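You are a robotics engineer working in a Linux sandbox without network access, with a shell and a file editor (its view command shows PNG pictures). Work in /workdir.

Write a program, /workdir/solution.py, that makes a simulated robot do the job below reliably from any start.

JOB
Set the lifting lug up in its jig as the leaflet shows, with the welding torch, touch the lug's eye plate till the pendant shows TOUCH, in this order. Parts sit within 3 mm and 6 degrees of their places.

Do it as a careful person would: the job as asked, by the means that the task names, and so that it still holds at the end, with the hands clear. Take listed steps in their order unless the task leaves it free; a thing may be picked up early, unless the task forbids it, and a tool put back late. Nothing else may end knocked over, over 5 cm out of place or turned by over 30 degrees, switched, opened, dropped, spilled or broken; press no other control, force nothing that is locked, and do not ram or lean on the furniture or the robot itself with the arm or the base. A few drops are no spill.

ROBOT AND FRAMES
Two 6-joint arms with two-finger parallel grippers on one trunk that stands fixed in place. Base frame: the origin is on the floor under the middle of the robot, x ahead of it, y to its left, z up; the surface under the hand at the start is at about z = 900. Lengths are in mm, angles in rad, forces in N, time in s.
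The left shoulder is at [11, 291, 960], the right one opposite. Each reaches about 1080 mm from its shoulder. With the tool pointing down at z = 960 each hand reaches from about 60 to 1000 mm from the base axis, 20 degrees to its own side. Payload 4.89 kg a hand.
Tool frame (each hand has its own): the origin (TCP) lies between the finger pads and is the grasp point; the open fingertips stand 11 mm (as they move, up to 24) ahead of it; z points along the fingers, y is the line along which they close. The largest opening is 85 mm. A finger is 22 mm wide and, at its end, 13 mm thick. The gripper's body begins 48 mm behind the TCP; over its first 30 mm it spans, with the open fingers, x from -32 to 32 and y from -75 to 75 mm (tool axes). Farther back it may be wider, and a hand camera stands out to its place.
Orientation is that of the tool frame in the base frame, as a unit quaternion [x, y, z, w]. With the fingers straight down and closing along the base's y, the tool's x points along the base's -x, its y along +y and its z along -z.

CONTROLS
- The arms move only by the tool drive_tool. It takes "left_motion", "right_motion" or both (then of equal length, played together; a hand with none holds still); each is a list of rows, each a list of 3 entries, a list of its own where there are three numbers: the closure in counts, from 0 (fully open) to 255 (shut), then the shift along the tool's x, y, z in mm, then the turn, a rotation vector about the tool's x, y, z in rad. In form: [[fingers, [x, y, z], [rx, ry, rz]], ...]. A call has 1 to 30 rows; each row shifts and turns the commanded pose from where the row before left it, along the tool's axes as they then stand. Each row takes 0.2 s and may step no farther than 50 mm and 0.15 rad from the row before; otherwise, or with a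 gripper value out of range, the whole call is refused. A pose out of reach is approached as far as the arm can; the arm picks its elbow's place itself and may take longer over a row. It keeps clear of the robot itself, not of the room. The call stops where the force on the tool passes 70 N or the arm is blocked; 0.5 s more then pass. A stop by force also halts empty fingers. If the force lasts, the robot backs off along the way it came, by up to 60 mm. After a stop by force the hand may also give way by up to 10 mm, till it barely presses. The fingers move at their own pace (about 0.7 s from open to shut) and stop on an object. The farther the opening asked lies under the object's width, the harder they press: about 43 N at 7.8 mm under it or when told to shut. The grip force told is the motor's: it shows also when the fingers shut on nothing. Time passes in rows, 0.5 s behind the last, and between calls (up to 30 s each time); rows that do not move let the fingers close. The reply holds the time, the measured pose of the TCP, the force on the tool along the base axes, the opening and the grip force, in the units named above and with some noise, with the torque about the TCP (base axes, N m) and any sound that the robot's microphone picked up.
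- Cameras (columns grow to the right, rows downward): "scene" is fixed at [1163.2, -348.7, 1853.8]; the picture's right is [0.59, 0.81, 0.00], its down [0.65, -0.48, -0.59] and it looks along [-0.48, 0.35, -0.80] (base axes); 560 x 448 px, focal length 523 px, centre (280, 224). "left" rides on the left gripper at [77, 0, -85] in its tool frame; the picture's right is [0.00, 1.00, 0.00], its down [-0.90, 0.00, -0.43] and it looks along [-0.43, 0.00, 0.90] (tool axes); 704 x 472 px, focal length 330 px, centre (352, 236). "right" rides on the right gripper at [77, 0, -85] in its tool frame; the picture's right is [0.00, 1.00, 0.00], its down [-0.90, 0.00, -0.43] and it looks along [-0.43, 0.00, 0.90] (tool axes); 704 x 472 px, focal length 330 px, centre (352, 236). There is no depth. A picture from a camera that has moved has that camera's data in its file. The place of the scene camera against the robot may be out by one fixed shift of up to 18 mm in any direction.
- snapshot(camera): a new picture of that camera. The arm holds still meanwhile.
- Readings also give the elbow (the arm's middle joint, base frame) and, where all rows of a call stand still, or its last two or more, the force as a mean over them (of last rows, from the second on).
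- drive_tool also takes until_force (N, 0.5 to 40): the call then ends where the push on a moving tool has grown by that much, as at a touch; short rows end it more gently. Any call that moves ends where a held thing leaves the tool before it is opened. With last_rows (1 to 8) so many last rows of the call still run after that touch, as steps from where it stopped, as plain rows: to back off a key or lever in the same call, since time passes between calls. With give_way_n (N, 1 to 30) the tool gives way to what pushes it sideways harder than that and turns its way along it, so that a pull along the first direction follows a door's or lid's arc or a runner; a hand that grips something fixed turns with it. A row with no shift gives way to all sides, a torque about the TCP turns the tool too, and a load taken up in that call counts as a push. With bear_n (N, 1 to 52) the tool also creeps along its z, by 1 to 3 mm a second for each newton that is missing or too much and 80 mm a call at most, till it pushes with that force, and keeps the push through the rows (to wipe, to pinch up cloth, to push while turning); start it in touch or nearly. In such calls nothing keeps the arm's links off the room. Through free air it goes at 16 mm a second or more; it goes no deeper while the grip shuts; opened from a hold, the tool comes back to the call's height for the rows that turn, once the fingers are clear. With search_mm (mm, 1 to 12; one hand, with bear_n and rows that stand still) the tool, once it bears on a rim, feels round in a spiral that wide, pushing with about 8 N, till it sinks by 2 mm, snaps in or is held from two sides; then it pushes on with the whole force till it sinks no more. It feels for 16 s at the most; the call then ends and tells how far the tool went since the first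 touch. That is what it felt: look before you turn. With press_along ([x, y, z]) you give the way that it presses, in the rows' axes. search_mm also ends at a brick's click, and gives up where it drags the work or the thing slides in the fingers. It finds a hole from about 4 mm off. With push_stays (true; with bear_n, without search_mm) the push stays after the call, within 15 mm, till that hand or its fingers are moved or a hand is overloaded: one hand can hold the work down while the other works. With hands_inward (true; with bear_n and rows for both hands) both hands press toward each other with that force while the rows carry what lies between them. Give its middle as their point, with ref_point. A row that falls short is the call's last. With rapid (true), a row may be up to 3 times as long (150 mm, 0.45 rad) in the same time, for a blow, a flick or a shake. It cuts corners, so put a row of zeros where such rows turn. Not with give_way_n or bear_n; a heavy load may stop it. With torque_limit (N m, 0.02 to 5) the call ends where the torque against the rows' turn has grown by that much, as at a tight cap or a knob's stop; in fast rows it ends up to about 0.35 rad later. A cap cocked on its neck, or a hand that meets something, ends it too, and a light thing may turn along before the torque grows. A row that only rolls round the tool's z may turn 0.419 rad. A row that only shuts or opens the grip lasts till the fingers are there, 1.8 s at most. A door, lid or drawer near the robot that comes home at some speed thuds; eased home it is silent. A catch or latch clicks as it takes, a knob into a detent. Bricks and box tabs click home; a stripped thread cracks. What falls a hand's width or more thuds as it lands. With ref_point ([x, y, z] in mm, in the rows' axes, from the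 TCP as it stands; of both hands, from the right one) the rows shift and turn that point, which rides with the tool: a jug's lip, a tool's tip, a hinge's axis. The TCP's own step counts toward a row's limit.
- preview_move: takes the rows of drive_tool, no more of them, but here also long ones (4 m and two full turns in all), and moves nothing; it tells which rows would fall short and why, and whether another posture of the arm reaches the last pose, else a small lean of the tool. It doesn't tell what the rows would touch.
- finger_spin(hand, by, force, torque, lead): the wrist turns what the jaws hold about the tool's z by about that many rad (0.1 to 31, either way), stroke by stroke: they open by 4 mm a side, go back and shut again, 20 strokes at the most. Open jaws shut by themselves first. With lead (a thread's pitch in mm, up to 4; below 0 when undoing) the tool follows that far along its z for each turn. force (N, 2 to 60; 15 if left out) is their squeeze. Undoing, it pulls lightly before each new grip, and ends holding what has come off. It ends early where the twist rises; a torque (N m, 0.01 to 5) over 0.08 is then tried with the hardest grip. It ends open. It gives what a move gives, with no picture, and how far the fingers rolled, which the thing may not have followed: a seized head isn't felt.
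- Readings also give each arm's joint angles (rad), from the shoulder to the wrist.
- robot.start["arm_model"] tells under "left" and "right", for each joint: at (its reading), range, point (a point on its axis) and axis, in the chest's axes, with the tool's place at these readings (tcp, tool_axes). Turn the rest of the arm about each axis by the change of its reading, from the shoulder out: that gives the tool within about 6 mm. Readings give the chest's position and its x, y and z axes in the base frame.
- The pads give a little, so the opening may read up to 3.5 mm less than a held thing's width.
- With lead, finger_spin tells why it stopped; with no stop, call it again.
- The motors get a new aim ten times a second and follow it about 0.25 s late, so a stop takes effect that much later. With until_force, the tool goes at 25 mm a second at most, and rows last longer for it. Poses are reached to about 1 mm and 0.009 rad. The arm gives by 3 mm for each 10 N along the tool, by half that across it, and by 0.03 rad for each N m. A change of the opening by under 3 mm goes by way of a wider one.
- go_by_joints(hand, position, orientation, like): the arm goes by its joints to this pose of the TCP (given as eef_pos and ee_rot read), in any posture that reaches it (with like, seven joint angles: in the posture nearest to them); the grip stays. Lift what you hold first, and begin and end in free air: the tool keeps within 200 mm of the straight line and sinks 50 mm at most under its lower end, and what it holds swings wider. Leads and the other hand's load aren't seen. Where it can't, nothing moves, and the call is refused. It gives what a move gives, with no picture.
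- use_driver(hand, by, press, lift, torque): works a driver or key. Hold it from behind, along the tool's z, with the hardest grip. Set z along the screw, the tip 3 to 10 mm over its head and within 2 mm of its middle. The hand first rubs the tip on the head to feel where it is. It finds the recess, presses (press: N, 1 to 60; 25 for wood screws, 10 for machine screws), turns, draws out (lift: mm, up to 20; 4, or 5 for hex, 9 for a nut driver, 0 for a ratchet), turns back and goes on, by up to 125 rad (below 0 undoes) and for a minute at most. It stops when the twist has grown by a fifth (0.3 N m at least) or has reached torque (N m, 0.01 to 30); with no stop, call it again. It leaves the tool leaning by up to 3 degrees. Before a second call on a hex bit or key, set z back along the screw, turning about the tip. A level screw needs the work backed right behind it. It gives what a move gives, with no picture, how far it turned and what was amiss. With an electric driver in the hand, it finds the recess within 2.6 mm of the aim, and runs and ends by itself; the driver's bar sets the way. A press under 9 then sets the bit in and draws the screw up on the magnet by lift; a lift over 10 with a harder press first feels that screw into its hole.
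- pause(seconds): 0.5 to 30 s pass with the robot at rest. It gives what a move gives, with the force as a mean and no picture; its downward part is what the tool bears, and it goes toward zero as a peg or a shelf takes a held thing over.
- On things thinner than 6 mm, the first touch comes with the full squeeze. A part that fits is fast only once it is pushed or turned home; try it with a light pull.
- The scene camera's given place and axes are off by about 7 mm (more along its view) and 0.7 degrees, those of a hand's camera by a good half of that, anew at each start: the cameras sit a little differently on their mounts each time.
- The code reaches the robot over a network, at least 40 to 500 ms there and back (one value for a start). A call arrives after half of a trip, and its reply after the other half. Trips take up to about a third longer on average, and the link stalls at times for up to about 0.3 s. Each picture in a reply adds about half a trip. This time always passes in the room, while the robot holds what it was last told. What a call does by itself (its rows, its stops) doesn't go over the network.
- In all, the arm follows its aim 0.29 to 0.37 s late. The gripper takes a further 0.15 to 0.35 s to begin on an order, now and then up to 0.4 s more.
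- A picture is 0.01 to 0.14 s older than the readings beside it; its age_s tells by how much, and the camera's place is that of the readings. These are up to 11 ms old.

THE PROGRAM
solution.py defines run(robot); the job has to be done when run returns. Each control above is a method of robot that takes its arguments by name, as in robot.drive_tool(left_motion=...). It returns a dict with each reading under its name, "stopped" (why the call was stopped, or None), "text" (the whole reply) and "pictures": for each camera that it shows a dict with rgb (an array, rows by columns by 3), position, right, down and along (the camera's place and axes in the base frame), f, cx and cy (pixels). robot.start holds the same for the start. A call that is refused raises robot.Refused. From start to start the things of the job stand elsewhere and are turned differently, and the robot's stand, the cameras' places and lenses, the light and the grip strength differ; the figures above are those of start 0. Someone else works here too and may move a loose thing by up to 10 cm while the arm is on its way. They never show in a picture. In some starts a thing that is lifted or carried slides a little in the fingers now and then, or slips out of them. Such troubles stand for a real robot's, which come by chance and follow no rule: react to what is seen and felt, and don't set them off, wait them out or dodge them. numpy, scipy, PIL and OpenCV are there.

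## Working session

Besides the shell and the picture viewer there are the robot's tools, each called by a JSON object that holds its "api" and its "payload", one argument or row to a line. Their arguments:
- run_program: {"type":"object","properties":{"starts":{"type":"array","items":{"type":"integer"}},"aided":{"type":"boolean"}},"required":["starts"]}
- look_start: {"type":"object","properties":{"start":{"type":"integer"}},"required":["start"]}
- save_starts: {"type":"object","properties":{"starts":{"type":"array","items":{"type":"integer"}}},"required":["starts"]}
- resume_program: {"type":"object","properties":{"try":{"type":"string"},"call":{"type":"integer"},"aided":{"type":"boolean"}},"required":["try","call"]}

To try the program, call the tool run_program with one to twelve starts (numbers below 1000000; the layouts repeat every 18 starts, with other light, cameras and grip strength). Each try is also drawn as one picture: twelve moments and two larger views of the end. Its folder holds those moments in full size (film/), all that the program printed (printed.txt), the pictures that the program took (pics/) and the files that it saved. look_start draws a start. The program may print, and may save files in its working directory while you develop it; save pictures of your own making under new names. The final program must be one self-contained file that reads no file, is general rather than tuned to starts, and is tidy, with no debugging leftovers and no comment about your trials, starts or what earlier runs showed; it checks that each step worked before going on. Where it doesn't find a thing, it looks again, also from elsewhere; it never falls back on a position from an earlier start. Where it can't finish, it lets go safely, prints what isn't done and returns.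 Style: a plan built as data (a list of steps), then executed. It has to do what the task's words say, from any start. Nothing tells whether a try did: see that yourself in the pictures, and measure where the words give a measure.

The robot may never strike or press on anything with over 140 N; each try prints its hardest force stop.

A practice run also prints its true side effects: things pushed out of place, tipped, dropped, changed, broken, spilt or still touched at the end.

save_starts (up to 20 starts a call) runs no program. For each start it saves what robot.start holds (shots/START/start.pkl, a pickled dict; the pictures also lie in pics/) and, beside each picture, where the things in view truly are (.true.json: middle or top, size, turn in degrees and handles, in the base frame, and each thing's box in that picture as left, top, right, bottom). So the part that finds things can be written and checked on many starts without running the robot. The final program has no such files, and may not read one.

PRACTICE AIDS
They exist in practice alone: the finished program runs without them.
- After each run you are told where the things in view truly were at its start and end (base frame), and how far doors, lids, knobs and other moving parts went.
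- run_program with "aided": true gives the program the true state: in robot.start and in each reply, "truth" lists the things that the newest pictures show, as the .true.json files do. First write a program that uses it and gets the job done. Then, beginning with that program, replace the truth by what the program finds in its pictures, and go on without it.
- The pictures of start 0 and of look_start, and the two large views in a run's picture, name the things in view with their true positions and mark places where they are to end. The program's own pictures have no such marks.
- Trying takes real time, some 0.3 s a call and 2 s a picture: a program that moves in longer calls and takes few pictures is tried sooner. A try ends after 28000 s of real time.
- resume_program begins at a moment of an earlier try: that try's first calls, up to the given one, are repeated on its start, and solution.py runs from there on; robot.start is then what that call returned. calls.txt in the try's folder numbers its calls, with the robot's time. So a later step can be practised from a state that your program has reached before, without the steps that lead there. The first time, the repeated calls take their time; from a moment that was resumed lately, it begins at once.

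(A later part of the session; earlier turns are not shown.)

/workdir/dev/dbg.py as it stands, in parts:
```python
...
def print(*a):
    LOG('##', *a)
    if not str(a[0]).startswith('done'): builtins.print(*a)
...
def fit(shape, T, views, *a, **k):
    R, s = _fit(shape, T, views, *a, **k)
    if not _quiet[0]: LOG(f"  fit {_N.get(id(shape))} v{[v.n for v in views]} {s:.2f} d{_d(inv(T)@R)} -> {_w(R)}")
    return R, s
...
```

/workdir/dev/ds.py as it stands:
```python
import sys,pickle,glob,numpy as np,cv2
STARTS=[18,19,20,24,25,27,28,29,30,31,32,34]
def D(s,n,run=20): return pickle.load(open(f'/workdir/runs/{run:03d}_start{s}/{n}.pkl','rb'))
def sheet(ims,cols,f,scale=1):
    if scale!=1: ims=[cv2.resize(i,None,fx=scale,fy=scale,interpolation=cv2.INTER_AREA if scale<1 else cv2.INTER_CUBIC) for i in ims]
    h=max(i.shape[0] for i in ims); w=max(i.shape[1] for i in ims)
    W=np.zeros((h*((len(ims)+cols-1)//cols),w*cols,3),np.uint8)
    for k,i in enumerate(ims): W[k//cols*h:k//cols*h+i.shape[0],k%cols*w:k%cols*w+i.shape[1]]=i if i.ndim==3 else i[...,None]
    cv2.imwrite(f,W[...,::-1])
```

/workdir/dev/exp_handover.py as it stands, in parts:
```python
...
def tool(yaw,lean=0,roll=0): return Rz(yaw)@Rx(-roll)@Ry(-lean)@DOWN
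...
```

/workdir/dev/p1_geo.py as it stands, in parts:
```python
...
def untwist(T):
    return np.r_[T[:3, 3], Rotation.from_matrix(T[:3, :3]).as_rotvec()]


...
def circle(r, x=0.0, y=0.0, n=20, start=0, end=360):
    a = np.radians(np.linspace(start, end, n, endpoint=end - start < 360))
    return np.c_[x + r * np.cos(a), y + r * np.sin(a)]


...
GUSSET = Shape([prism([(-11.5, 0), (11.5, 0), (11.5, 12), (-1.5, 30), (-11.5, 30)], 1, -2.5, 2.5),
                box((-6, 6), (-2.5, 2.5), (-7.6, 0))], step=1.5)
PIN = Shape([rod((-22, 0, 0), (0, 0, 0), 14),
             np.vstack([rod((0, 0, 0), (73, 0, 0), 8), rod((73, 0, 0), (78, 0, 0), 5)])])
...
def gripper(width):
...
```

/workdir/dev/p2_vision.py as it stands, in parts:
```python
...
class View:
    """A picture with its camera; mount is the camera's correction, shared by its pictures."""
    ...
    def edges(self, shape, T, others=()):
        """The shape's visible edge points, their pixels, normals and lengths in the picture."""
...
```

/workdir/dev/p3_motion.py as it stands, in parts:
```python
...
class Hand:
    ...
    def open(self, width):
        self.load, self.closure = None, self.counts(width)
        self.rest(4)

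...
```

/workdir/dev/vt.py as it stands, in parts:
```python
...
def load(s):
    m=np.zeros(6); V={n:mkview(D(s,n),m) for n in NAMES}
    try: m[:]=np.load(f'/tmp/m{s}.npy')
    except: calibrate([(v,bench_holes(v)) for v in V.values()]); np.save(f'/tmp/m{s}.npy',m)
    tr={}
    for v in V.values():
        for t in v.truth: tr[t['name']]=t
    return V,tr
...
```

```bash
cd /workdir; cat dev/p3_motion.py; cat dev/p4_cell.py
```

```text
# ---------------------------------------------------------------- moving

SHUT = 255
LENS = pose(77, 0, -85)


class Dropped(Failed):
    """The held thing has left the fingers."""


def pointing(point, yaw, lean=0.0, roll=0.0):
    """A tool pose with the fingers down, leaning toward the yaw's direction and rolled about it."""
    return pose(*point, yaw) @ pose(roll=-roll) @ pose(pitch=180 - lean)


def watching(point, distance, yaw, tilt):
    """The tool pose from which its camera sees the point above the fingers."""
    return pointing(point, yaw, tilt - 13) @ pose(pitch=-13) @ pose(z=-distance) @ pose(pitch=13) @ inv(LENS)


def back(T, distance):
    return T @ pose(z=-distance)


class Hand:
    """One arm with its gripper and camera."""

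    def __init__(self, cell, side):
        self.cell, self.side = cell, side
        self.mirror = np.array([1.0, 1.0 if side == "right" else -1.0, 1.0])
        self.closure = self.counts(self.width)
        self.load = None
        self.mount, self.sightings = np.zeros(6), []

    def reading(self, name):
        return self.cell.readings[f"{self.side}_{name}"]

    @property
    def pose(self):
        return twist(np.r_[self.reading("eef_pos"), Rotation.from_quat(self.reading("ee_rot")).as_rotvec()])

    @property
    def width(self):
        return self.reading("width")

    @property
    def force(self):
        return np.array(self.reading("contact_force"))

    @staticmethod
    def counts(width):
        return int(np.clip(round(3 * (85 - width)), 0, SHUT))

    def posture(self, T):
        """For a tool pose: balls (middle, radius) that fill the arm, its stretch and its wrist's angle."""
        x, y, z = (T[:3, :3] * self.mirror[:, None] * self.mirror).T
        base, wrist = np.array([60.0, -420.0, 960.0]), T[:3, 3] * self.mirror - 242 * z
        swing = heading(wrist - base) - np.degrees(np.arcsin(min(1, 134 / norm((wrist - base)[:2]))))
        out, side = pose(yaw=swing)[:3, :2].T
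        link = unit(np.cross(z, side))
        forearm = wrist - 100 * link - 134 * side
        stretch = norm(forearm - base)
        rise = np.arctan2((forearm - base)[2], (forearm - base) @ out) + np.arccos(
            np.clip((stretch ** 2 + 425 ** 2 - 392 ** 2) / (850 * stretch), -1, 1))
        elbow = base + 425 * (np.cos(rise) * out + np.sin(rise) * UP)
        links = [(base + 138 * side, elbow + 138 * side, 58), (elbow, elbow + 150 * side, 62), (elbow, forearm, 46),
                 (forearm - 10 * side, forearm + 134 * side, 46), (wrist - 120 * link, wrist, 46),
                 (wrist - 25 * z, wrist + 110 * z, 44)]
        balls = np.vstack([np.c_[np.linspace(a, b, int(norm(b - a) / 30) + 2) * self.mirror,
                                 np.full(int(norm(b - a) / 30) + 2, r)] for a, b, r in links])
        return balls, stretch, self.mirror[1] * np.degrees(np.arctan2(-link @ y, -link @ x))

    def reaches(self, T):
        _, stretch, angle = self.posture(T)
        return 220 < stretch < 803 and abs(angle) < 171

    def bulk(self, T):
        hand = np.array([[80, 0, -99, 30], [-44, 0, -108, 28], [0, 55, -50, 24], [0, -55, -50, 24],
                         [0, 55, -80, 24], [0, -55, -80, 24], [0, 0, -75, 38], [0, 0, -10, 28]], float)
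        return np.vstack([self.posture(T)[0], np.c_[put(T, hand[:, :3]), hand[:, 3]]])

    def gap(self, T, obstacles, width=None, load=None, enough=30.0):
        """The room between the arm at this pose, with what it holds, and the obstacles."""
        bodies = [(gripper(round(self.width if width is None else width)), T), (CAMERA_BODY, T)]
        if load:
            bodies.append((load.shape, T @ load.pose))
        balls = self.posture(T)[0]
        arm = [(shape.distance(put(inv(P), balls[:, :3])) - balls[:, 3]).min() for shape, P in obstacles]
        return clearance(bodies, obstacles, min([enough, *arm]))

    def gap_to_other(self, T):
        other = self.cell.left if self is self.cell.right else self.cell.right
        a, b = self.bulk(T), other.bulk(other.pose)
        return (norm(a[:, None, :3] - b[:, :3], axis=2) - a[:, 3:] - b[:, 3]).min()

    def line(self, A, B, step, turn):
        """Poses along a straight line; the tool turns the way that keeps the wrist in its range."""
        angles = np.unwrap([self.posture(between(A, B, s))[2] for s in np.linspace(0, 1, 7)], period=360)
        extra = 360 * round((angles[-1] - self.posture(B)[2]) / 360)
        at = lambda s: between(A, B, s) @ pose(yaw=extra * s)
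        angle = max(apart(at(s), at(s + 0.1))[1] for s in np.arange(10) / 10) * 10
        n = int(max(apart(A, B)[0] / step, angle / turn)) + 1
        return [at(s) for s in np.linspace(0, 1, n + 1)]

    def drive(self, steps, **options):
        """Plays these shifts and turns; tells whether something stopped them."""
        rows = [[self.closure, v[:3].tolist(), v[3:].tolist()] for v in steps]
        for first in range(0, len(rows), 30):
            reply = self.cell.call("drive_tool", **{self.side + "_motion": rows[first:first + 30]}, **options)
            if self.load and self.width < self.load.width - 3.5:
                self.load = None
                raise Dropped("the thing slipped out of the fingers")
            if reply["stopped"]:
                return True
        return False

    def rest(self, rows=3, **options):
        return self.drive(np.zeros((rows, 6)), **options)

    def move(self, *way, step=45.0, turn=7.5, **options):
        """Goes through these poses in straight lines; tells whether something stopped it."""
        poses = [self.pose]
        for T in way:
            poses += self.line(poses[-1], T, step, turn)[1:]
        steps = [untwist(inv(a) @ b) for a, b in zip(poses, poses[1:])]
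        return self.drive(steps + [np.zeros(6)] * 2, **options)

    def go(self, *way, **options):
        """Moves through free air."""
        if self.move(*way, **options) or apart(self.pose, way[-1])[0] > 20:
            raise Failed(f"the {self.side} arm did not get where it was sent")

    def settle(self, T, within=0.5):
        for _ in range(5):
            distance, angle = apart(self.pose, T)
            if distance < within and angle < 0.7 * within:
                break
            self.move(between(self.pose, T, 0.8))

    def route(self, T, obstacles):
        """A way to T that keeps clear of the obstacles and of the other arm, or None."""
        A = self.pose
        room = lambda P: min(self.gap(P, obstacles, load=self.load), self.gap_to_other(P) - 15)
        needed = min(15, room(A) - 1, room(T) - 1)
        raised = lambda P, z: shifted(P, UP * max(0, z - P[2, 3]))
        aside = pointing(self.mirror * [400, -250, 1250], 0)
        ways = [[raised(A, z), raised(T, z), T] for z in (0, 1050, 1110, 1200, 1300)]
        ways += [[raised(A, z), placed(A, aside[:3, 3]), placed(T, aside[:3, 3]), raised(T, z), T] for z in (1110, 1250)]
        for way in ways:
            poses = (P for a, b in zip([A, *way], way) for P in self.line(a, b, 20, 10)[1:])
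            if all(self.posture(P)[1] < 808 and room(P) > needed for P in poses):
                return way
        return None

    def travel(self, T, obstacles):
        way = self.route(T, obstacles)
        if not way:
            raise Failed(f"there is no free way for the {self.side} arm")
        self.go(*way, step=30 if self.load else 45)

    def open(self, width):
        self.load, self.closure = None, self.counts(width)
        self.rest(4)

    def shut(self):
        self.closure = SHUT
        self.rest(5)

    def look(self):
        picture = self.cell.call("snapshot", camera=self.side)["pictures"][self.side]
        hands = [(gripper(round(h.width)), h.pose) for h in (self.cell.right, self.cell.left)]
        view = View(picture, self.mount, hands)
        if len(self.sightings) < 12 and not self.load:
            self.sightings.append((view, bench_holes(view)))
        return view


# ---------------------------------------------------------------- the parts and how they are held

# A grasp: the tool's pose in the part's frame, the part's width there, the opening, and a cost.
Grasp = namedtuple("Grasp", "pose width opening cost")
Load = namedtuple("Load", "shape pose width")
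# A part: its grasps, its places on the board, its poses on the lug (whose frame is the pad's, with y toward
# the post), how far it may be off where it rests, and how deep it goes in.
Part = namedtuple("Part", "shape grasps rests seats slack depth")


def grasp(tips, yaw, width, opening, cost, lean=0.0, roll=0.0):
    """The grasp that has the closed fingertips at this point."""
    return Grasp(back(pointing(tips, yaw, lean, roll), finger_reach(width)), width, opening, cost)


PAD_GRASPS = [grasp((end * x, aside, 4 - depth), 90 - 90 * end * side, 56, 66,
                    (37 - x) / 60 + (6.5 - depth) / 3 + abs(roll) / 8 + abs(aside) / 8 + (side < 0) * 0.8, roll=roll)
              for end, x, side, depth, roll, aside in itertools.product(
                  (1, -1), (37, 28, 15), (1, -1), (6.5, 5, 3.5), (0, 6, -6), (0, 2.5, -2.5))]
EYE_GRASPS = [grasp((0, 0, 44), yaw, 6, 25, 0) for yaw in (0, 180)]
GUSSET_GRASPS = [grasp((9.5, 0, 7), yaw, 5, 20, yaw / 360) for yaw in (0, 180)]
PIN_GRASPS = [grasp((x, 0, -depth), yaw, width, width + 14, cost + abs(lean) / 40 + yaw / 600, lean)
              for x, depth, width, cost in ((-13, 8, 28, 0), (-5, 7, 28, 0.3), (13, 5, 16, 0.6), (32.5, 5, 16, 0.9))
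              for yaw in (0, 180) for lean in (0, 10, -10, 20, -20, 30, -30)]
GUSSET_RESTS = [pose(x, 48, 18, 90) for x in (-38, -98)]
UPRIGHT = (3, 0.5, 0.5, 2, 1, 1)
PARTS = {
    "pad": Part(PAD, PAD_GRASPS, [], [pose(), pose(yaw=180)], (0.5, 0.5, 1, 0.5, 0.5, 0.5), 12),
    "eye plate": Part(EYE, EYE_GRASPS, [pose(55, 48, 17.7)], [pose(z=4), pose(z=4, yaw=180)], UPRIGHT, 7.6),
    "inner gusset": Part(GUSSET, GUSSET_GRASPS, GUSSET_RESTS, [pose(0, 15, 4, 90)], UPRIGHT, 7.6),
    "outer gusset": Part(GUSSET, GUSSET_GRASPS, GUSSET_RESTS, [pose(0, -15, 4, -90)], UPRIGHT, 7.6),
    "pin": Part(PIN, PIN_GRASPS, [pose(65, -52, 30, 90)], [pose(0, -3, 52, 90)], (5, 1, 1, 0, 2, 2), 78),
}
SHAPES = {name: thing.shape for name, thing in (KINDS | PARTS).items()}
FURNITURE = ("leaflet", "pendant", "steel angle")
LUG_ON_JIG = pose(0, -10, 20)
IN_FINGERS = np.array([1, 0, 1, 0, 1, 0])
# Overviews of the bench: the point looked at, the tool's yaw and the camera's tilt.
OUTLOOKS = [((500, -120), 0, 0), ((800, -50), 20, 28), ((500, 230), 90, 30), ((600, -330), -40, 10),
            ((620, 60), 45, 24), ((420, -150), -90, 15), ((860, 120), 40, 40)]


# ---------------------------------------------------------------- the work cell

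class Cell:
    """The robot, and what it knows of the things on the bench."""

    def __init__(self, robot):
        self.robot, self.readings = robot, dict(robot.start)
        self.right, self.left = Hand(self, "right"), Hand(self, "left")
        self.grid = None
        self.poses, self.seated = {}, []

    def call(self, control, **arguments):
        reply = getattr(self.robot, control)(**arguments)
        self.readings.update(reply)
        return reply

    @property
    def level(self):
        return BENCH if self.grid is None else self.grid[2, 3]

    @property
    def lug(self):
        return self.poses["pad"] if self.seated else self.poses["jig"] @ LUG_ON_JIG

    def things(self, *but):
        return [(SHAPES[n], T) for n, T in self.poses.items() if n not in but] + [(TABLE, pose(z=self.level))]

    def room(self, T, width, *but):
        """The right arm's room at this pose; it keeps a wider berth round the furniture."""
        furniture = [(SHAPES[n], self.poses[n]) for n in FURNITURE if n in self.poses]
        return min(self.right.gap(T, self.things(*but, *FURNITURE), width, enough=3),
                   self.right.gap(T, furniture, width, enough=9) - 6) if self.right.reaches(T) else -99

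    def update(self, name, T):
        """Notes where a thing is; what stands on it goes along."""
        riders = {"jig": self.seated, "board": [n for n in PARTS if n not in self.seated and PARTS[n].rests]}
        if name in self.poses:
            for rider in riders.get(name, []):
                if rider in self.poses:
                    self.poses[rider] = T @ inv(self.poses[name]) @ self.poses[rider]
        self.poses[name] = T

    def overview(self, point, yaw, tilt):
        self.right.travel(watching((*point, self.level), 490, yaw, tilt), self.things())
        return self.right.look()

    def inspect(self, shape, T, but=(), distance=215, count=2):
        """Close pictures of a thing from different sides."""
        hand, points = self.right, put(T, shape.skin[::len(shape.skin) // 60 + 1])
        options, views = [], []
        for yaw, tilt, farther in itertools.product(range(-180, 180, 30), (18, 35), (0, 70)):
            W = watching(put(T, shape.middle), distance + farther, yaw, tilt)
            if hand.reaches(W) and hand.gap_to_other(W) > 30 and hand.gap(W, self.things(), load=hand.load) > 20:
                eye = (W @ LENS)[:3, 3]
                hidden = np.any([s.hides(put(inv(P), points), put(inv(P), eye)) for s, P in self.things(*but)], 0)
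                turn = abs(hand.posture(W)[2] - hand.posture(hand.pose)[2])
                options.append((hidden.mean() + tilt / 150 + farther / 300 + turn / 900, unit(eye - points.mean(0)), W))
        while options and len(views) < count:
            _, side, W = min(options, key=lambda o: o[0])
            if hand.route(W, self.things()):
                hand.travel(W, self.things())
                views.append(hand.look())
                options = [o for o in options if o[1] @ side < np.cos(np.radians(27))]
            options = [o for o in options if o[2] is not W]
        if not views:
            raise Failed("there is no place to look from")
        return views

    def guesses(self, name):
        """Where a thing may be: where it was, then wherever the overviews show something like it."""
        kind, outlooks = KINDS[name], OUTLOOKS
        if name in self.poses:
            yield self.poses[name]
            outlooks = sorted(OUTLOOKS, key=lambda o: norm(self.poses[name][:2, 3] - o[0]))
        for outlook in outlooks:
            for T, score in find(kind, [self.overview(*outlook)], self.level)[:1]:
                if score > kind.good - 0.12:
                    yield T

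    def locate(self, name):
        """Measures a thing from close by; gives the pictures."""
        kind = KINDS[name]
        for guess in self.guesses(name):
            self.update(name, guess)
            own = [name, *self.seated] if name == "jig" else [name]
            views = self.inspect(kind.shape, guess, own, 290 if name == "board" else 215)
            if len(self.right.sightings) < 12:
                self.grid = calibrate(self.right.sightings)
            T, score = fit(kind.shape, guess, views, kind.slack, self.things(name), (10, 8, 6, 4, 3, 2, 2, 1.5))
            if score > kind.good:
                self.update(name, T)
                return views
        raise Failed(f"the {name} was not found")

    def still_there(self, name, views, others=()):
        """Whether these pictures show a thing where it was."""
        T, score = fit(SHAPES[name], self.poses[name], views, (2, 2, 0.3, 0.3, 0.3, 2), [*self.things(name), *others])
        distance, angle = apart(T, self.poses[name])
        return score > 0.45 and distance < 2 and angle < 2.5

    def check_lug(self, *new):
        """Measures the jig, and notes which parts sit in it as they should."""
        views = self.locate("jig")
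        expected, self.seated = [*self.seated, *new], []
        for name in expected:
            part = PARTS[name]
            seat = self.lug @ part.seats[0]
            T, score = fit(part.shape, seat, views, part.slack, self.things(name), (4, 3, 2, 2, 1.5))
            if score > 0.5 and apart(T, seat)[0] < 2.5 and apart(T, seat)[1] < 5:
                self.seated.append(name)
                self.poses[name] = T
            else:
                self.poses.pop(name, None)

    def locate_part(self, name):
        part = PARTS[name]
        if not part.rests:
            self.locate(name)
            return
        views = self.locate("board")
        for rest in part.rests:
            guess = self.poses["board"] @ rest
            T, score = fit(part.shape, guess, views, part.slack, self.things(*PARTS), (4, 3, 2, 2, 1.5))
            if score > 0.55:
                twins = [n for n in PARTS if n in self.poses and apart(self.poses[n], T)[0] < 8]
                for twin in twins:
                    del self.poses[twin]
                self.poses[name] = T
                return
        raise Failed(f"the {name} was not found")
```

```bash
cd /workdir; cat dev/p5_steps.py dev/p6_torch.py dev/p7_plan.py dev/dbg.py dev/build.sh dev/mock.py
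```

```text
# ---------------------------------------------------------------- steps: setting up the lug

def survey(cell):
    """Calibrates the right camera and finds what stands on the bench."""
    for hand in (cell.left, cell.right):
        hand.go(shifted(hand.pose, UP * max(0, 1330 - hand.pose[2, 3])))
    cell.left.go(pointing((330, 560, 1350), 0))
    views, missing = [], list(KINDS)
    for outlook in OUTLOOKS:
        views.append(cell.overview(*outlook))
        if len(views) >= 3:
            cell.grid = calibrate(cell.right.sightings)
            for view, name in itertools.product(views if len(views) == 3 else views[-1:], missing):
                others = [v for v in views if v is not view]
                for T, score in find(KINDS[name], [view, *others], cell.level)[:name not in cell.poses]:
                    if score > KINDS[name].good:
                        cell.poses[name] = T
            missing = [name for name in missing if name not in cell.poses]
            if not missing:
                break
    if set(missing) - {"steel angle"}:
        raise Failed("not found: " + ", ".join(missing))
    for name, nth in (("eye plate", 0), ("inner gusset", 0), ("outer gusset", 1), ("pin", 0)):
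        cell.poses[name] = cell.poses["board"] @ PARTS[name].rests[nth]
    cell.check_lug()


def choose_grasp(cell, name):
    """The grasp, and the seat, that leave the most room both where the part lies and where it goes."""
    part, best = PARTS[name], (-4, None, None)
    for g in sorted(part.grasps, key=lambda g: g.cost):
        if 2 - g.cost <= best[0]:
            break
        T = cell.poses[name] @ g.pose
        room = min(cell.room(back(T, d), w, name) for d, w in ((0, g.opening), (0, g.width), (30, g.opening)))
        for seat in part.seats if room - g.cost > best[0] else []:
            S = cell.lug @ seat @ g.pose
            merit = min(2, room, *(cell.room(shifted(S, UP * d), g.width + 8, name) for d in (0, 25))) - g.cost
            if merit > best[0]:
                best = merit, g, seat
    if best[1] is None:
        raise Failed(f"there is no room to take the {name}")
    return best[1:]


def pick(cell, name, g):
    """Takes a part that has been located, unless it was moved meanwhile."""
    hand, shape, T = cell.right, SHAPES[name], cell.poses[name] @ g.pose
    hand.closure = hand.counts(g.opening)
    hand.travel(back(T, 60), cell.things())
    if not cell.still_there(name, [hand.look()]):
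        raise Failed(f"the {name} is no longer where it was")
    hand.settle(back(T, 32), 1.0)
    blocked = hand.move(back(T, 3), step=5, until_force=5)
    if not blocked:
        hand.settle(T)
        error = untwist(inv(hand.pose) @ T) * IN_FINGERS
        hand.shut()
    if blocked or abs(hand.width - g.width) > 2.5:
        hand.open(g.opening)
        hand.go(back(hand.pose, 60))
        raise Failed(f"the {name} was not caught")
    hand.load = Load(shape, twist(error) @ inv(g.pose), hand.width)
    del cell.poses[name]
    hand.go(shifted(hand.pose, 20 * UP), step=5)
    hand.go(shifted(hand.pose, 40 * UP), step=20)


def check_hold(cell, view):
    """Measures how the part sits in the fingers."""
    hand = cell.right
    T, score = fit(hand.load.shape, hand.pose @ hand.load.pose, [view], (3, 0.5, 3, 0.5, 3, 0.5))
    if hand.load.shape is PAD and score > 0.6:
        hand.load = hand.load._replace(pose=inv(hand.pose) @ T)


def insert(cell, seat, depth):
    """Lowers the held part into its seat; tells whether it went home."""
    hand = cell.right
    S = seat @ inv(hand.load.pose)
    height = lambda: (hand.pose @ hand.load.pose)[2, 3] - seat[2, 3]
    hand.settle(shifted(S, UP * (depth + 16)), 0.8)
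    if hand.move(shifted(S, UP * (depth + 3)), step=3, until_force=4):
        return False
    hand.settle(shifted(S, UP * (depth + 3)), 0.4)
    down = np.r_[-UP @ hand.pose[:3, :3], 0, 0, 0]
    hand.drive([down] * int(depth + 6), until_force=4)
    for radius in (3, 6):
        if height() > 2.5:
            hand.rest(bear_n=8, search_mm=radius, press_along=down[:3].tolist())
    return height() < 2.5


def set_part(cell, name):
    """Takes a part and stands it in its seat."""
    hand, part = cell.right, PARTS[name]
    cell.locate_part(name)
    g, seat = choose_grasp(cell, name)
    pick(cell, name, g)
    for _ in range(4):
        hand.travel(shifted(cell.lug @ seat @ inv(hand.load.pose), UP * 75), cell.things())
        view = hand.look()
        check_hold(cell, view)
        if not cell.still_there("jig", [view], [(part.shape, hand.pose @ hand.load.pose)]):
            cell.check_lug()
        elif insert(cell, cell.lug @ seat, part.depth):
            break
        else:
            hand.go(shifted(hand.pose, UP * 60), step=10)
    else:
        raise Failed(f"the {name} would not go in")
    cell.poses[name] = cell.lug @ part.seats[0]
    hand.open(g.width + 10)
    hand.go(shifted(hand.pose, UP * 40), step=8)
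    hand.go(shifted(hand.pose, UP * 40))
    hand.closure = 0
    cell.check_lug(name)
    if name not in cell.seated:
        raise Failed(f"the {name} does not sit in its place")


def set_pin(cell):
    hand, part = cell.right, PARTS["pin"]
    cell.locate_part("pin")
    g = PIN_GRASPS[0]
    pick(cell, "pin", g)
    seat = cell.lug @ part.seats[0]
    at = lambda gap: seat @ pose(-gap) @ inv(hand.load.pose)
    hand.travel(at(95), cell.things())
    view = hand.look()
    check_hold(cell, view)
    cell.still_there("jig", [view], [(part.shape, hand.pose @ hand.load.pose)])
    hand.settle(at(83), 0.5)
    hand.move(at(-2), step=2, until_force=6)
    cell.poses["pin"] = seat
    hand.open(g.opening)
    hand.go(shifted(hand.pose, UP * 60), step=10)
    hand.closure = 0
    cell.check_lug("pin")
    if "pin" not in cell.seated:
        raise Failed("the pin does not sit in its place")


# ---------------------------------------------------------------- steps: the torch

# The handle lies beyond both arms' reach in places, so the right hand lifts the torch by its neck and gives
# the handle to the left. The lift follows the pull of the cable: it is given in the frame of the torch where
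# it lies, as places of the neck's bend with a roll, and the tail keeps pointing at CABLE.
BEND = np.array([-163.0, 9.5, 0.0])
CABLE = np.array([195.0, -55.0, -27.0])
LIFT = [((-194, 56, 43), 0), ((-224, 120, 113), 0), ((-250, 206, 173), 5), ((-256, 329, 193), 10)]
NECK_GRASP = Grasp(back(pointing(BEND, -35, 30), finger_reach(17) - 11), 17.5, 40, 0)
HANDLE_GRASP = Grasp(back(pointing((25, 0, 0), 0, 15, -10), 5), 35.5, 85, 0)


def lifted(home):
    """The torch's poses on its way from where it lies to where it is handed over."""
    way = []
    for point, roll in LIFT:
        tail = unit(CABLE - point)
        way.append(home @ pose(*point, heading(tail), -np.degrees(np.arcsin(tail[2])), -roll) @ pose(*-BEND))
    return way


# ---------------------------------------------------------------- the plan

Step = namedtuple("Step", "what action arguments tries")
PLAN = [
    Step("find the things on the bench", survey, (), 2),
    Step("set the pad on the dowels", set_part, ("pad",), 4),
    Step("stand the eye plate in the long slot", set_part, ("eye plate",), 4),
    Step("stand a gusset between the eye plate and the post", set_part, ("inner gusset",), 4),
    Step("stand a gusset on the other side", set_part, ("outer gusset",), 4),
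    Step("push the pin through the eye plate and the post", set_pin, (), 4),
]


def run(robot):
    cell = Cell(robot)
    for number, step in enumerate(PLAN):
        for _ in range(step.tries):
            try:
                step.action(cell, *step.arguments)
                print("done:", step.what)
                break
            except (Failed, robot.Refused) as trouble:
                print(f"trouble ({step.what}): {trouble}")
                if cell.right.load:
                    return
        else:
            print("not done:", "; ".join(s.what for s in PLAN[number:]))
            return


# ======== debug wrapper (dev only)
import pickle, time, builtins, traceback
np.set_printoptions(precision=1, suppress=True, linewidth=200)
_log = open('log.txt', 'w'); _C = {}
def LOG(*a):
    builtins.print(*a, file=_log, flush=True)
def print(*a):
    LOG('##', *a)
    if not str(a[0]).startswith('done'): builtins.print(*a)
_N = {id(v): k for k, v in globals().copy().items() if isinstance(v, Shape)}
def _d(T): v = untwist(T); return np.r_[v[:3], np.degrees(v[3:])]
def _w(T): return f"{T[:3,3]} y{heading(T[:3,0]):.1f} t{np.degrees(np.arccos(np.clip(abs(T[2,2]),0,1))):.1f}"
_fit, _find, _look, _call = fit, find, Hand.look, Cell.call
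_quiet = [0]
def fit(shape, T, views, *a, **k):
    R, s = _fit(shape, T, views, *a, **k)
    if not _quiet[0]: LOG(f"  fit {_N.get(id(shape))} v{[v.n for v in views]} {s:.2f} d{_d(inv(T)@R)} -> {_w(R)}")
    return R, s
def find(kind, views, *a, **k):
    _quiet[0] += 1; t = time.time(); r = _find(kind, views, *a, **k); _quiet[0] -= 1
    LOG(f"  find {_N.get(id(kind.shape))} v{[v.n for v in views]} {[round(float(s),2) for _,s in r]} {_w(r[0][0]) if r else ''} {time.time()-t:.1f}s"); return r
def _lookw(self):
    v = _look(self); c = self.cell; v.n = _C['pic'] = _C.get('pic', 0) + 1; r = _C['reply']
    tr = r.get('truth') or []
    pickle.dump(dict(picture=r['pictures'][self.side], side=self.side, mount=self.mount.copy(), truth=tr, hands=[(h.width, h.pose) for h in (c.right, c.left)],
                     poses=dict(c.poses), load=[h.load and (_N[id(h.load.shape)], h.load.pose) for h in (c.right, c.left)], level=c.level), open(f'v{v.n:03d}.pkl', 'wb'))
    for t in tr:
        if t['name'] in ('lug jig', 'slotted pad', 'eye plate', 'locating pin', 'parts board', 'welding torch', 'leaflet', 'control pendant'):
            s = (t['centre'], t['yaw'], t['tilt'])
            if _C.get(t['name'], s) != s: LOG('   TRUE', t['name'], *s)
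            _C[t['name']] = s
    g = sorted((t['centre'], t['yaw'], t['tilt']) for t in tr if t['name'] == 'gusset')
    new = [x for x in g if x not in _C.setdefault('g', [])]; _C['g'] += new
    if new: LOG('   TRUE gusset', new)
    LOG(f" look {v.n} {self.side} call {_C['n']}"); return v
Hand.look = _lookw
def _callw(self, control, **a):
    r = _call(self, control, **a); _C['n'] = _C.get('n', 0) + 1; _C['reply'] = r
    if control != 'snapshot':
        h = self.left if 'left_motion' in a else self.right
        o = {k: v for k, v in a.items() if 'motion' not in k and k != 'press_along'}
        if o or r['stopped'] or r.get('sound'):
            LOG(f" c{_C['n']} t{r.get('time')} {h.side[0]} {_w(h.pose)} F{h.force} w{h.width} {o} {(r['stopped'] or '')[:110]} {r.get('sound') or ''}")
    return r
Cell.call = _callw
def _wrap(owner, name, show):
    f = getattr(owner, name) if owner else globals()[name]
    def g(*a, **k):
        t = time.time(); r = f(*a, **k); s = show(r, *a)
        if s: LOG(f"  {name}: {s}" + (f" ({time.time()-t:.0f}s)" if time.time() - t > 8 else ''))
        return r
    setattr(owner, name, g) if owner else globals().__setitem__(name, g)
_wrap(Hand, 'settle', lambda r, h, T, *a: f"{_d(inv(T)@h.pose)}" if apart(T, h.pose)[0] > 1.0 else '')
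_wrap(Hand, 'shut', lambda r, h: f"w{h.width} F{h.force}")
_wrap(None, 'choose_grasp', lambda r, c, n, *a: f"{n} {_d(r[0].pose@pose(pitch=180))} cost {r[0].cost:.2f}")
_wrap(None, 'insert', lambda r, c, s, *a: f"{r} {_d(inv(s)@c.right.pose@c.right.load.pose)}")
_run = run
def run(robot):
    t = time.time()
    try: _run(robot)
    except Exception: LOG(traceback.format_exc()); builtins.print(traceback.format_exc()[-600:])
    builtins.print('calls', _C.get('n'), 'pics', _C.get('pic'), 'real', round(time.time() - t), 'cpu', round(time.process_time()))
#!/bin/bash
# build.sh [final]: joins the parts into solution.py, with the debug wrapper unless "final"
cd /workdir; cat dev/p[1-7]_*.py > solution.py
[ "$1" = final ] || cat dev/dbg.py $1 >> solution.py
python3 -m py_compile solution.py && rm -rf __pycache__
import sys,time,pickle,glob,json
exec(''.join(open(f).read() for f in sorted(glob.glob('/workdir/dev/p[1-7]_*.py'))))
np.set_printoptions(precision=1,suppress=True,linewidth=200)
OFF={0:(0,0),1:(150,100),2:(150,0),3:(100,100),4:(50,50),5:(150,50),6:(100,150),7:(50,0),8:(100,100),9:(100,100),12:(100,100),17:(100,100),10:(0,0),16:(0,0),11:(50,100),13:(0,150),14:(150,100),15:(0,100)}
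def setpose(h,T,w=None):
    r=h.cell.readings; r[h.side+'_eef_pos']=T[:3,3]; r[h.side+'_ee_rot']=Rotation.from_matrix(T[:3,:3]).as_quat()
    if w is not None: r[h.side+'_width']=w
def mock(s):
    class R: start=pickle.load(open(f'/workdir/shots/{s}/start.pkl','rb'))
    c=Cell(R); seen={}
    for f in glob.glob(f'/workdir/shots/{s}/pics/*.true.json'):
        for t in json.load(open(f))['things']: seen[t['name']]=t
    ox,oy=OFF[s]; P=lambda n:pose(*seen[n]['centre'][:2],900,seen[n]['yaw'])
    c.poses={'jig':P('lug jig'),'board':P('parts board') if 'parts board' in seen else pose(435+ox,-250+oy,900,-90),'leaflet':pose(435+ox,355+oy,900,-90),'pendant':pose(621+ox,-375+oy,900,-88),
      'steel angle':pose(632+ox,145+oy,900,-90),'torch':pose(850+ox,129+oy,917,73)}
    t=seen['slotted pad']; c.poses['pad']=pose(*t['centre'],t['yaw'])
    setpose(c.left,pointing((330,560,1350),0)); setpose(c.right,pointing((450,-150,1250),0))
    return c
```

```bash
cd /workdir; cat dev/exp_handover.py; cat dev/vt.py; cat runs/022_start3/log.txt | cut -c1-170 | tail -75
```

```text
import numpy as np, cv2, pickle, json, os
from scipy.spatial.transform import Rotation as Rot
np.set_printoptions(precision=2,suppress=True,linewidth=150)
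def Rz(a): return Rot.from_euler('z',a,degrees=True).as_matrix()
def Ry(a): return Rot.from_euler('y',a,degrees=True).as_matrix()
def Rx(a): return Rot.from_euler('x',a,degrees=True).as_matrix()
DOWN=np.diag([-1.,1.,-1.])
CAM=np.array([77.,0,-85])
def tip(w): return 11+np.sqrt(57.15**2-(w/2-5)**2)-43.1
def cnt(w): return int(np.clip(round((85-w)*3),0,255))
def ik(p,R,side=1):
    M=np.diag([1,side,1.]); p=M@p; R=M@R@M
    z=R[:,2]; w=p-242*z-[60,-420,960]
    q1=np.arctan2(w[1],w[0])-np.arcsin(134/np.hypot(*w[:2]))
    er=np.array([np.cos(q1),np.sin(q1),0]); el=np.array([-er[1],er[0],0])
    a=np.cross(z,el); a/=np.linalg.norm(a)
    u=w-100*a; r,h=u@er,u[2]; d=np.hypot(r,h)
    q3=np.arccos(np.clip((d*d-425**2-392**2)/(2*425*392),-1,1))
    q2=np.arctan2(r,h)-np.arctan2(392*np.sin(q3),425+392*np.cos(q3))
    q4=q2+q3+np.arctan2(a[2],a@er)
    q5=np.arccos(z@el); q6=np.arctan2(-a@R[:,1],-a@R[:,0])
    return np.array([q1,q2,q3,q4,q5,q6]),d
class H:
    def __init__(s,robot):
        s.r=robot; s.last=dict(robot.start); s.grip={'left':0,'right':0}
        s.aim={h:s.pose(h) for h in s.grip}
        for h in s.grip:
            if s.last[h+'_grasp_force']>5: s.grip[h]=255
            else: s.grip[h]=cnt(s.last[h+'_width'])
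    def pose(s,h='right'):
        return np.array(s.last[h+'_eef_pos'],float),Rot.from_quat(s.last[h+'_ee_rot']).as_matrix()
    def rows(s,h,p,R,step=45,turn=0.14,grip=None):
        p0,R0=s.aim[h]
        g=s.grip[h] if grip is None else grip
        rv=Rot.from_matrix(R0.T@R).as_rotvec()
        n=max(1,int(np.ceil(max(np.linalg.norm(p-p0)/step,np.linalg.norm(rv)/turn))))
        out=[];Rc=R0
        for i in range(n):
            out.append([g,(Rc.T@(p-p0)/n).tolist(),(rv/n).tolist()])
            Rc=Rc@Rot.from_rotvec(rv/n).as_matrix()
        return out
    def drive(s,h,rows,tag='',**k):
        r=s.r.drive_tool(**{h+'_motion':rows},**k); s.last.update(r); s.grip[h]=rows[-1][0]
        p,R=s.aim[h]
        for g,d,w in rows: p=p+R@d; R=R@Rot.from_rotvec(w).as_matrix()
        q,Q=s.pose(h)
        s.aim[h]=(q,Q) if r['stopped'] or k.get('bear_n') or k.get('give_way_n') or np.linalg.norm(q-p)>8 else (p,R)
        if tag!='-': print(tag or h,q,'e',q-p,Rot.from_matrix(Q@R.T).as_rotvec(degrees=True),'F',r.get(h+'_mean force',r[h+'_contact_force']),'M',r[h+'_moment'],'w',r[h+'_width'],r[h+'_grasp_force'],r['stopped'] or '',r.get('sound',''))
        return r
    def move(s,p,R=None,h='right',step=45,turn=0.14,grip=None,still=2,tag='-',**k):
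        p=np.array(p,float)
        if R is None: R=s.aim[h][1]
        rows=s.rows(h,p,R,step,turn,grip)
        rows+=[[rows[-1][0],[0,0,0],[0,0,0]]]*still
        while rows:
            r=s.drive(h,rows[:30],tag,**k); rows=rows[30:]
            if r['stopped']:
                if tag=='-': print('STOP',p,s.pose(h)[0],r['stopped'])
                break
        return r
    def by(s,d,**k): return s.move(s.aim[k.get('h','right')][0]+d,**k)
    def fingers(s,g,h='right',tag='grip'): return s.drive(h,[[g,[0,0,0],[0,0,0]]]*4,tag)
    def snap(s,name,h='right'):
        r=s.r.snapshot(camera=h); s.last.update(r)
        d=dict(r['pictures'][h]); d['truth']=r.get('truth'); d['pose']=s.pose('right'); d['w']=s.last['right_width']
        pickle.dump(d,open(name+'.pkl','wb')); cv2.imwrite(name+'.png',d['rgb'][:,:,::-1])
        return d
    def look(s,target,dist,yaw=0,pitch=0,name=None,h='right'):
        R=Rz(yaw)@Ry(-pitch)@DOWN
        c=np.array(target)-dist*R@np.array([-0.43,0,0.903])
        s.move(c-R@CAM,R,h)
        if name: return s.snap(name,h)
def tool(yaw,lean=0,roll=0): return Rz(yaw)@Rx(-roll)@Ry(-lean)@DOWN
def T(d,n='welding torch'):
    t=[t for t in d['truth'] if t['name']==n]
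    print('   ',n,[(x['centre'],x['yaw'],x['tilt'],x.get('handles'),x['foot_top_z']) for x in t]); return t[0] if t else None
def frame(P,A,roll=0):
    d=A-P; return Rz(np.degrees(np.arctan2(d[1],d[0])))@Ry(np.degrees(np.arctan2(-d[2],np.hypot(*d[:2]))))@Rx(-roll)
def torch(d):
    t=T(d); n=T(d,'torch nozzle'); g=T(d,'torch trigger')
    Hp=np.array(t['handles'][0]); return Hp,n and np.array(n['centre'])
def run(robot):
    h=H(robot); O=np.array([100,100,0.]); H0=np.array([950,229,917.])
    h.move([650,-100,1120],tool(100),grip=cnt(40)); h.move([450,300,1350],tool(30),h='left'); h.move(O+[650,130,1300],h='left',tag='wait')
    R0=tool(38,30); P=H0+Rz(73)@[-163,10,0]; G=P-R0[:,2]*(tip(17)-11); A=H0+Rz(73)@[195,-55,-27]
    h.move(G+[-60,-30,100],R0); h.move(G-R0[:,2]*50); h.move(G,until_force=10); h.by(G-h.pose()[0],until_force=10); h.fingers(255)
    for p,ro in [((740,-40,960),0),((670,-50,1030),0),((580,-50,1090),5),((460,-20,1110),10)]:
        F=frame(O+p,A,ro); R=F@Rz(-73)@R0
        h.move(O+p-R[:,2]*13,R,step=12,turn=.05,still=3,tag='go')
    h.snap('h0'); t=T(h.snap('s0','scene')); Hp=np.array(t['handles'][0])
    p,R=h.pose(); bend=p+R[:,2]*13; F=frame(bend-F[:,1]*10,Hp,10); print('F',F[:,0])
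    Rl=F@Rx(10)@Ry(-5)@DOWN; Gl=Hp+F[:,0]*25-Rl[:,2]*5
    print(ik(Gl,Rl,-1),ik(Gl-Rl[:,2]*70,tool(30),-1))
    h.move(Gl-Rl[:,2]*60,Rl,h='left',tag='pre'); h.snap('l0','left')
    h.move(Gl,h='left',until_force=6,tag='down'); h.snap('l1','left'); h.fingers(255,'left'); print(h.last['right_contact_force'])
    if h.last['left_width']<20: return
    h.fingers(cnt(60)); print('left',h.last['left_contact_force'],h.last['left_moment']); h.move(p-R[:,2]*70); h.snap('h1'); T(h.snap('s1','scene')); h.snap('l2','left')
    h.look(O+[425,15,1000],230,70,25); 
    rel=F.T@Rl; F=Rz(30)@Rx(-32); Rl=F@rel
    h.move(O+[425,15,1035]+F@[258,-80.5,0]-Rl[:,2]*5,Rl,h='left',step=12,turn=.05,still=3,tag='over'); d=h.snap('h2'); T(d); T(d,'torch nozzle'); T(h.snap('s2','scene'))
import sys,time,pickle,glob; sys.path.insert(0,'/workdir/dev')
exec(open('/workdir/dev/p1_geo.py').read()+open('/workdir/dev/p2_vision.py').read())
from ds import D,STARTS,sheet
np.set_printoptions(precision=2,suppress=True,linewidth=170)
NAMES='s1 s2 s3 j1 j2 b1 p1 p2 t1 l1'.split()
def mkview(d,mount):
    T=np.eye(4); T[:3,3],T[:3,:3]=d['pose']
    v=View(d,mount,[(gripper(round(d['w'])),T)]); v.truth=d.get('truth'); v.tool=T; return v
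def load(s):
    m=np.zeros(6); V={n:mkview(D(s,n),m) for n in NAMES}
    try: m[:]=np.load(f'/tmp/m{s}.npy')
    except: calibrate([(v,bench_holes(v)) for v in V.values()]); np.save(f'/tmp/m{s}.npy',m)
    tr={}
    for v in V.values():
        for t in v.truth: tr[t['name']]=t
    return V,tr
def draw(v,items,k=2,crop=None,others=(),col=(0,255,0)):
    im=cv2.resize(v.rgb,None,fx=k,fy=k,interpolation=cv2.INTER_CUBIC); allp=[]
    for sh,T in items:
        _,px,_,_=v.edges(sh,T,others); allp+=list(px)
        for p in px: cv2.circle(im,tuple(np.round(((p+.5)*k-.5)*16).astype(int)),10,col,-1,cv2.LINE_AA,4)
    if crop:
        c=(np.mean(allp,0) if allp else v.centre)*k; x0,y0=np.clip(c-np.array(crop)/2,0,np.array(im.shape[1::-1])-crop).astype(int); im=im[y0:y0+crop[1],x0:x0+crop[0]]
    return im
def onplane(v,px,T,axis,level):
    e=put(inv(T),v.camera()[:3,3]); r=v.ray(px)@T[:3,:3]; return e+r*(level-e[axis])/r[axis]
def tune(make,x0,cases,reaches=(6,4,3,2,2,1.5),slack=None):
    x=np.array(x0,float); cases=[list(c) for c in cases]
    for reach in reaches:
        sh=make(x); A=[];b=[];W=[]
        ds=[make(x+0.01*e) for e in np.eye(len(x))]
        for c in cases:
            if slack is not None: c[0]=fit(sh,c[0],c[1],slack,reaches=(reach,))[0]
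            T=c[0]
            for v in c[1]:
                P,px,n,l=v.edges(sh,T)
                if not len(P): continue
                off,cl=nearest_edges(v,px,n,reach); J=[]
                from scipy.spatial import cKDTree
                for d in ds:
                    dist,i=cKDTree(d.points).query(P); J.append(np.where(dist<.05,((v.project(put(T,d.points[i]))-px)*n).sum(1)/.01,0))
                A.append(np.array(J).T); b.append(off); W.append(cl*l)
        A,b,W=np.vstack(A),np.concatenate(b),np.concatenate(W); st=np.zeros(len(x))
        for sc in np.linspace(reach,reach/3,5):
            w=W/(1+((b-A@st)/sc)**2)**2; st=np.linalg.solve((A.T*w)@A+np.eye(len(x))*2,A.T@(w*b))
        x+=st
    return x
OFF={0:(0,0),1:(150,100),2:(150,0),3:(100,100),4:(50,50),5:(150,50),6:(100,150),7:(50,0),8:(100,100),9:(100,100),12:(100,100),17:(100,100),10:(0,0),16:(0,0),11:(50,100),13:(0,150),14:(150,100),15:(0,100)}
  fit JIG v[22, 23] 0.88 d[-0.1 -0.1  0.1  0.   0.   0. ] -> [536.9 117.2 899.7] y-91.7 t0.0
  fit PAD v[22, 23] 0.82 d[ 0.1 -0.4  1.1 -0.  -0.1 -0.1] -> [526.5 117.5 920.8] y-91.8 t0.1
  fit EYE v[22, 23] 0.77 d[ 0.1 -0.2 -0.4 -0.   0.2  0.2] -> [526.4 117.4 924.4] y-91.6 t0.1
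  fit GUSSET v[22, 23] 0.80 d[-0.1  0.  -0.   0.1  0.1  0.1] -> [541.4 117.  924.8] y-1.7 t0.2
## done: stand a gusset between the eye plate and the post
 look 24 right call 132
 look 25 right call 134
  fit BOARD v[24, 25] 0.79 d[ 0.1  0.2  0.3 -0.  -0.  -0. ] -> [ 535.4 -150.   900. ] y-90.1 t0.0
  fit GUSSET v[24, 25] 0.47 d[ 0.9 -0.1  0.   1.5  0.1  0.1] -> [ 584.4 -112.2  918.1] y0.0 t1.5
  fit GUSSET v[24, 25] 0.73 d[-0.2 -0.3  0.  -0.6  0.1 -0.1] -> [583.4 -52.4 918.1] y-0.2 t0.7
  choose_grasp: outer gusset [ 9.5  0.  32.   0.  -0.   0. ] cost 0.00
 look 26 right call 136
  fit GUSSET v[26] 0.72 d[ 0.2  0.3  0.  -0.   0.   0.1] -> [583.6 -52.1 918.1] y-0.1 t0.7
 c140 t340.5 r [593.3 -53.1 953.6] y-179.7 t0.5 F[0.3 0.  0. ] w20.0 {'until_force': 5}  
  shut: w4.6 F[ 0.7  0.1 -0.4]
   TRUE gusset [([512.0, 119.0, 1011.0], 178.0, 0)]
 look 27 right call 146
  fit GUSSET v[27] 0.71 d[-0.7  0.  -0.4 -0.   1.  -0. ] -> [512.5 119.2 999.1] y178.3 t1.1
  fit JIG v[27] 0.94 d[ 0.2 -0.1 -0.1 -0.1 -0.  -0.1] -> [536.8 117.1 899.7] y-91.8 t0.2
 c150 t362.8 r [502.3 118.3 966.5] y-1.8 t0.0 F[-0.5  0.7  0. ] w4.6 {'until_force': 4}  
 c156 t372.6 r [502.3 118.3 962.4] y-1.8 t0.5 F[-1.   1.  -0.2] w4.6 {'until_force': 4} stopped in row 8 (right hand): the force on the tool changed by as much as was ask
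 c157 t377.1 r [500.8 118.2 956.2] y-1.8 t0.5 F[-1.1 -0.5  1.7] w4.6 {'bear_n': 8, 'search_mm': 3} stopped in row 3 (right hand): it sank and bears again, or is held from
  insert: True [ 1.4  0.1 -0.2 -0.   0.3 -0.1] (38s)
   TRUE slotted pad [527.0, 117.0, 920.0] 88.0 0
   TRUE eye plate [527.0, 117.0, 955.0] -92.0 0
   TRUE gusset [([512.0, 118.0, 936.0], 178.0, 0), ([542.0, 117.0, 936.0], -2.0, 0)]
 look 28 right call 162
 look 29 right call 164
  fit JIG v[28, 29] 0.91 d[ 0.1 -0.3 -0.  -0.   0.  -0.1] -> [536.6 117.1 899.7] y-91.7 t0.0
  fit PAD v[28, 29] 0.91 d[ 0.2  0.2  0.8 -0.   0.2 -0.1] -> [526.9 117.2 920.5] y-91.8 t0.2
  fit EYE v[28, 29] 0.80 d[ 0.1  0.  -0.3  0.2 -0.2  0.1] -> [526.9 117.1 924.2] y-91.7 t0.1
  fit GUSSET v[28, 29] 0.81 d[ 0.3  0.  -0.  -0.5  0.2  0.1] -> [542.1 116.7 924.5] y-1.7 t0.4
  fit GUSSET v[28, 29] 0.76 d[ 0.2  0.1 -0.   0.7  0.2  0. ] -> [511.7 117.6 924.5] y178.2 t0.6
## done: stand a gusset on the other side
 look 30 right call 166
 look 31 right call 168
  fit BOARD v[30, 31] 0.83 d[-0.1 -0.3  0.1 -0.  -0.   0. ] -> [ 535.2 -149.9  900.1] y-90.1 t0.0
  fit PIN v[30, 31] 0.80 d[ 0.3  0.3 -0.6 -0.  -1.4  0.2] -> [ 483.4 -214.5  929.5] y0.1 t1.4
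 look 32 right call 170
  fit PIN v[32] 0.68 d[ 0.   0.1 -0.   0.   0.  -0.1] -> [ 483.4 -214.4  929.5] y0.1 t1.3
 c173 t416.5 r [ 468.5 -214.7  949.7] y-179.7 t1.3 F[-1.  -0.1 -0.4] w42.0 {'until_force': 5}  
  shut: w27.6 F[-0.8 -0.4  1. ]
   TRUE locating pin [455.0, 119.0, 974.0] -91.0 89
 look 33 right call 183
  fit PIN v[33] 0.70 d[ 2.6  0.1 -1.7  0.  -3.2  0.3] -> [430.1 119.2 972.9] y-1.5 t3.2
  fit JIG v[33] 0.74 d[-0.2  1.2 -0.   0.  -0.   0.3] -> [537.8 117.3 899.7] y-91.5 t0.0
 c189 t451.4 r [486.  119.  988.4] y178.1 t0.5 F[ 1.   0.3 -1.1] w27.6 {'until_force': 6} stopped in row 30 (right hand): the force on the tool changed by as much as was 
   TRUE eye plate [526.0, 117.0, 955.0] -92.0 2
   TRUE locating pin [524.0, 118.0, 972.0] -93.0 93
   TRUE gusset [([511.0, 118.0, 936.0], 178.0, 1)]
 look 34 right call 193
 look 35 right call 195
  fit JIG v[34, 35] 0.91 d[ 0.   0.5 -0.1 -0.   0.   0. ] -> [537.1 117.1 899.6] y-91.7 t0.0
  fit PAD v[34, 35] 0.79 d[ 0.1  0.1  1.  -0.  -0.1 -0.1] -> [527.2 117.3 920.5] y-91.8 t0.1
  fit EYE v[34, 35] 0.78 d[-0.2 -0.  -0.4  2.   0.1  0. ] -> [527.2 117.5 924.1] y-91.8 t1.9
  fit GUSSET v[34, 35] 0.61 d[ 0.3  0.  -0.   0.1  0.   0. ] -> [542.4 116.8 924.5] y-1.8 t0.1
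  fit GUSSET v[34, 35] 0.26 d[-0.3  0.  -0.   0.  -0.   0. ] -> [512.5 117.7 924.5] y178.2 t0.2
  fit PIN v[34, 35] 0.45 d[-1.3  0.4  0.3 -0.  -0.3  0. ] -> [523.  117.9 972.8] y-1.8 t0.3
## trouble (push the pin through the eye plate and the post): the pin does not sit in its place
 look 36 right call 197
 look 37 right call 199
  fit BOARD v[36, 37] 0.83 d[ 0.2  0.1 -0.1  0.   0.   0.1] -> [ 535.2 -150.2  900. ] y-90.0 t0.0
  fit PIN v[36, 37] 0.15 d[-1.7 -0.2  0.1 -0.   0.1 -0.1] -> [ 481.6 -215.4  930. ] y-0.1 t0.1
## trouble (push the pin through the eye plate and the post): the pin was not found
 look 38 right call 201
 look 39 right call 203
  fit BOARD v[38, 39] 0.83 d[ 0.   0.   0.1  0.   0.  -0. ] -> [ 535.2 -150.2  900. ] y-90.0 t0.0
  fit PIN v[38, 39] 0.15 d[-2.  -0.1  0.   0.   0.1 -0.4] -> [ 481.3 -215.3  930. ] y-0.4 t0.1
## trouble (push the pin through the eye plate and the post): the pin was not found
 look 40 right call 205
 look 41 right call 207
  fit BOARD v[40, 41] 0.84 d[ 0.  -0.1 -0.   0.   0.   0. ] -> [ 535.1 -150.2  900. ] y-90.0 t0.0
  fit PIN v[40, 41] 0.14 d[-2.1 -0.2  0.  -0.   0.1 -0.2] -> [ 481.1 -215.4  930. ] y-0.2 t0.1
## trouble (push the pin through the eye plate and the post): the pin was not found
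## not done: push the pin through the eye plate and the post
```

View /workdir/start0/pics/000_scene.png

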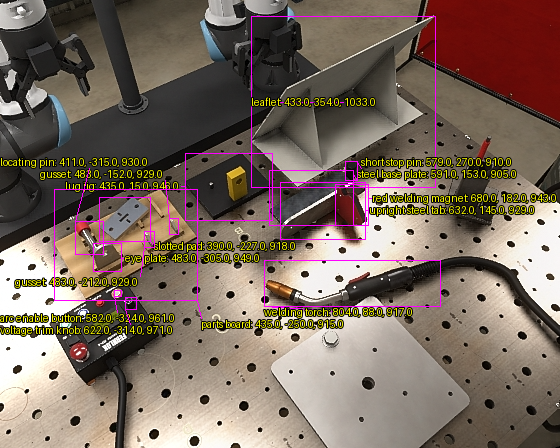

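```bash
cd /workdir; cat > dev/rv.py <<'E'
# offline helpers on a run's saved views
import sys,time,pickle,glob,json
exec(''.join(open(f).read() for f in sorted(glob.glob('/workdir/dev/p[1-7]_*.py'))))
np.set_printoptions(precision=2,suppress=True,linewidth=200)
def rv(run,n):
    d=pickle.load(open(glob.glob(f'/workdir/runs/{run}*/v{n:03d}.pkl')[0],'rb'))
    v=View(d['picture'],d['mount'],[(gripper(round(w)),T) for w,T in d['hands']]); v.d=d; v.tool=d['hands'][0][1]; v.ltool=d['hands'][1][1]; v.poses=d['poses']; return v
def dd(T): v=untwist(T); return np.r_[v[:3],np.degrees(v[3:])]
def draw(v,items=(),k=2,crop=None,others=(),cols=((0,255,0),(255,0,255),(255,255,0),(0,255,255)),at=None):
    im=cv2.resize(v.rgb,None,fx=k,fy=k,interpolation=cv2.INTER_CUBIC); allp=[]
    for i,(sh,T) in enumerate(items):
        _,px,_,_=v.edges(sh,T,others); allp+=list(px)
        for p in px: cv2.circle(im,tuple(np.round(((p+.5)*k-.5)*16).astype(int)),12,cols[i%len(cols)],-1,cv2.LINE_AA,4)
    if crop:
        c=(np.array(at) if at is not None else np.mean(allp,0) if allp else v.centre)*k; x0,y0=np.clip(c-np.array(crop)/2,0,np.array(im.shape[1::-1])-crop).astype(int); im=im[y0:y0+crop[1],x0:x0+crop[0]]
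    return im
def sheet(ims,cols=2,out='/tmp/o.png'):
    h,w=max(i.shape[0] for i in ims),max(i.shape[1] for i in ims); S=np.zeros((h*((len(ims)+cols-1)//cols),w*cols,3),np.uint8)
    for k,i in enumerate(ims): S[k//cols*h:k//cols*h+i.shape[0],k%cols*w:k%cols*w+i.shape[1]]=i
    cv2.imwrite(out,S[:,:,::-1])
E
cat > /tmp/a.py <<'E'
exec(open('/workdir/dev/rv.py').read())
v=rv('022',33); T=v.tool@v.d['load'][0][1]; print(dd(inv(v.tool)@T), T[:3,3], T[:3,0])
R,s=fit(PIN,T,[v],(3,.5,3,.5,3,.5)); print(dd(inv(T)@R),s)
a=rv('022',27); b=rv('022',32)
sheet([draw(v,[(PIN,T),(PIN,R)],2,(600,760)),draw(a,[(GUSSET,a.tool@a.d['load'][0][1])],2,(600,760),at=(352,280))])
E
python3 /tmp/a.py
```

```text
[ -12.81    0.     15.76   -0.   -179.66    0.  ] [427.5  119.14 974.52] [ 1.   -0.03 -0.  ]
[ 2.64  0.15 -1.65  0.01 -3.2   0.27] 0.6970496198812758
```

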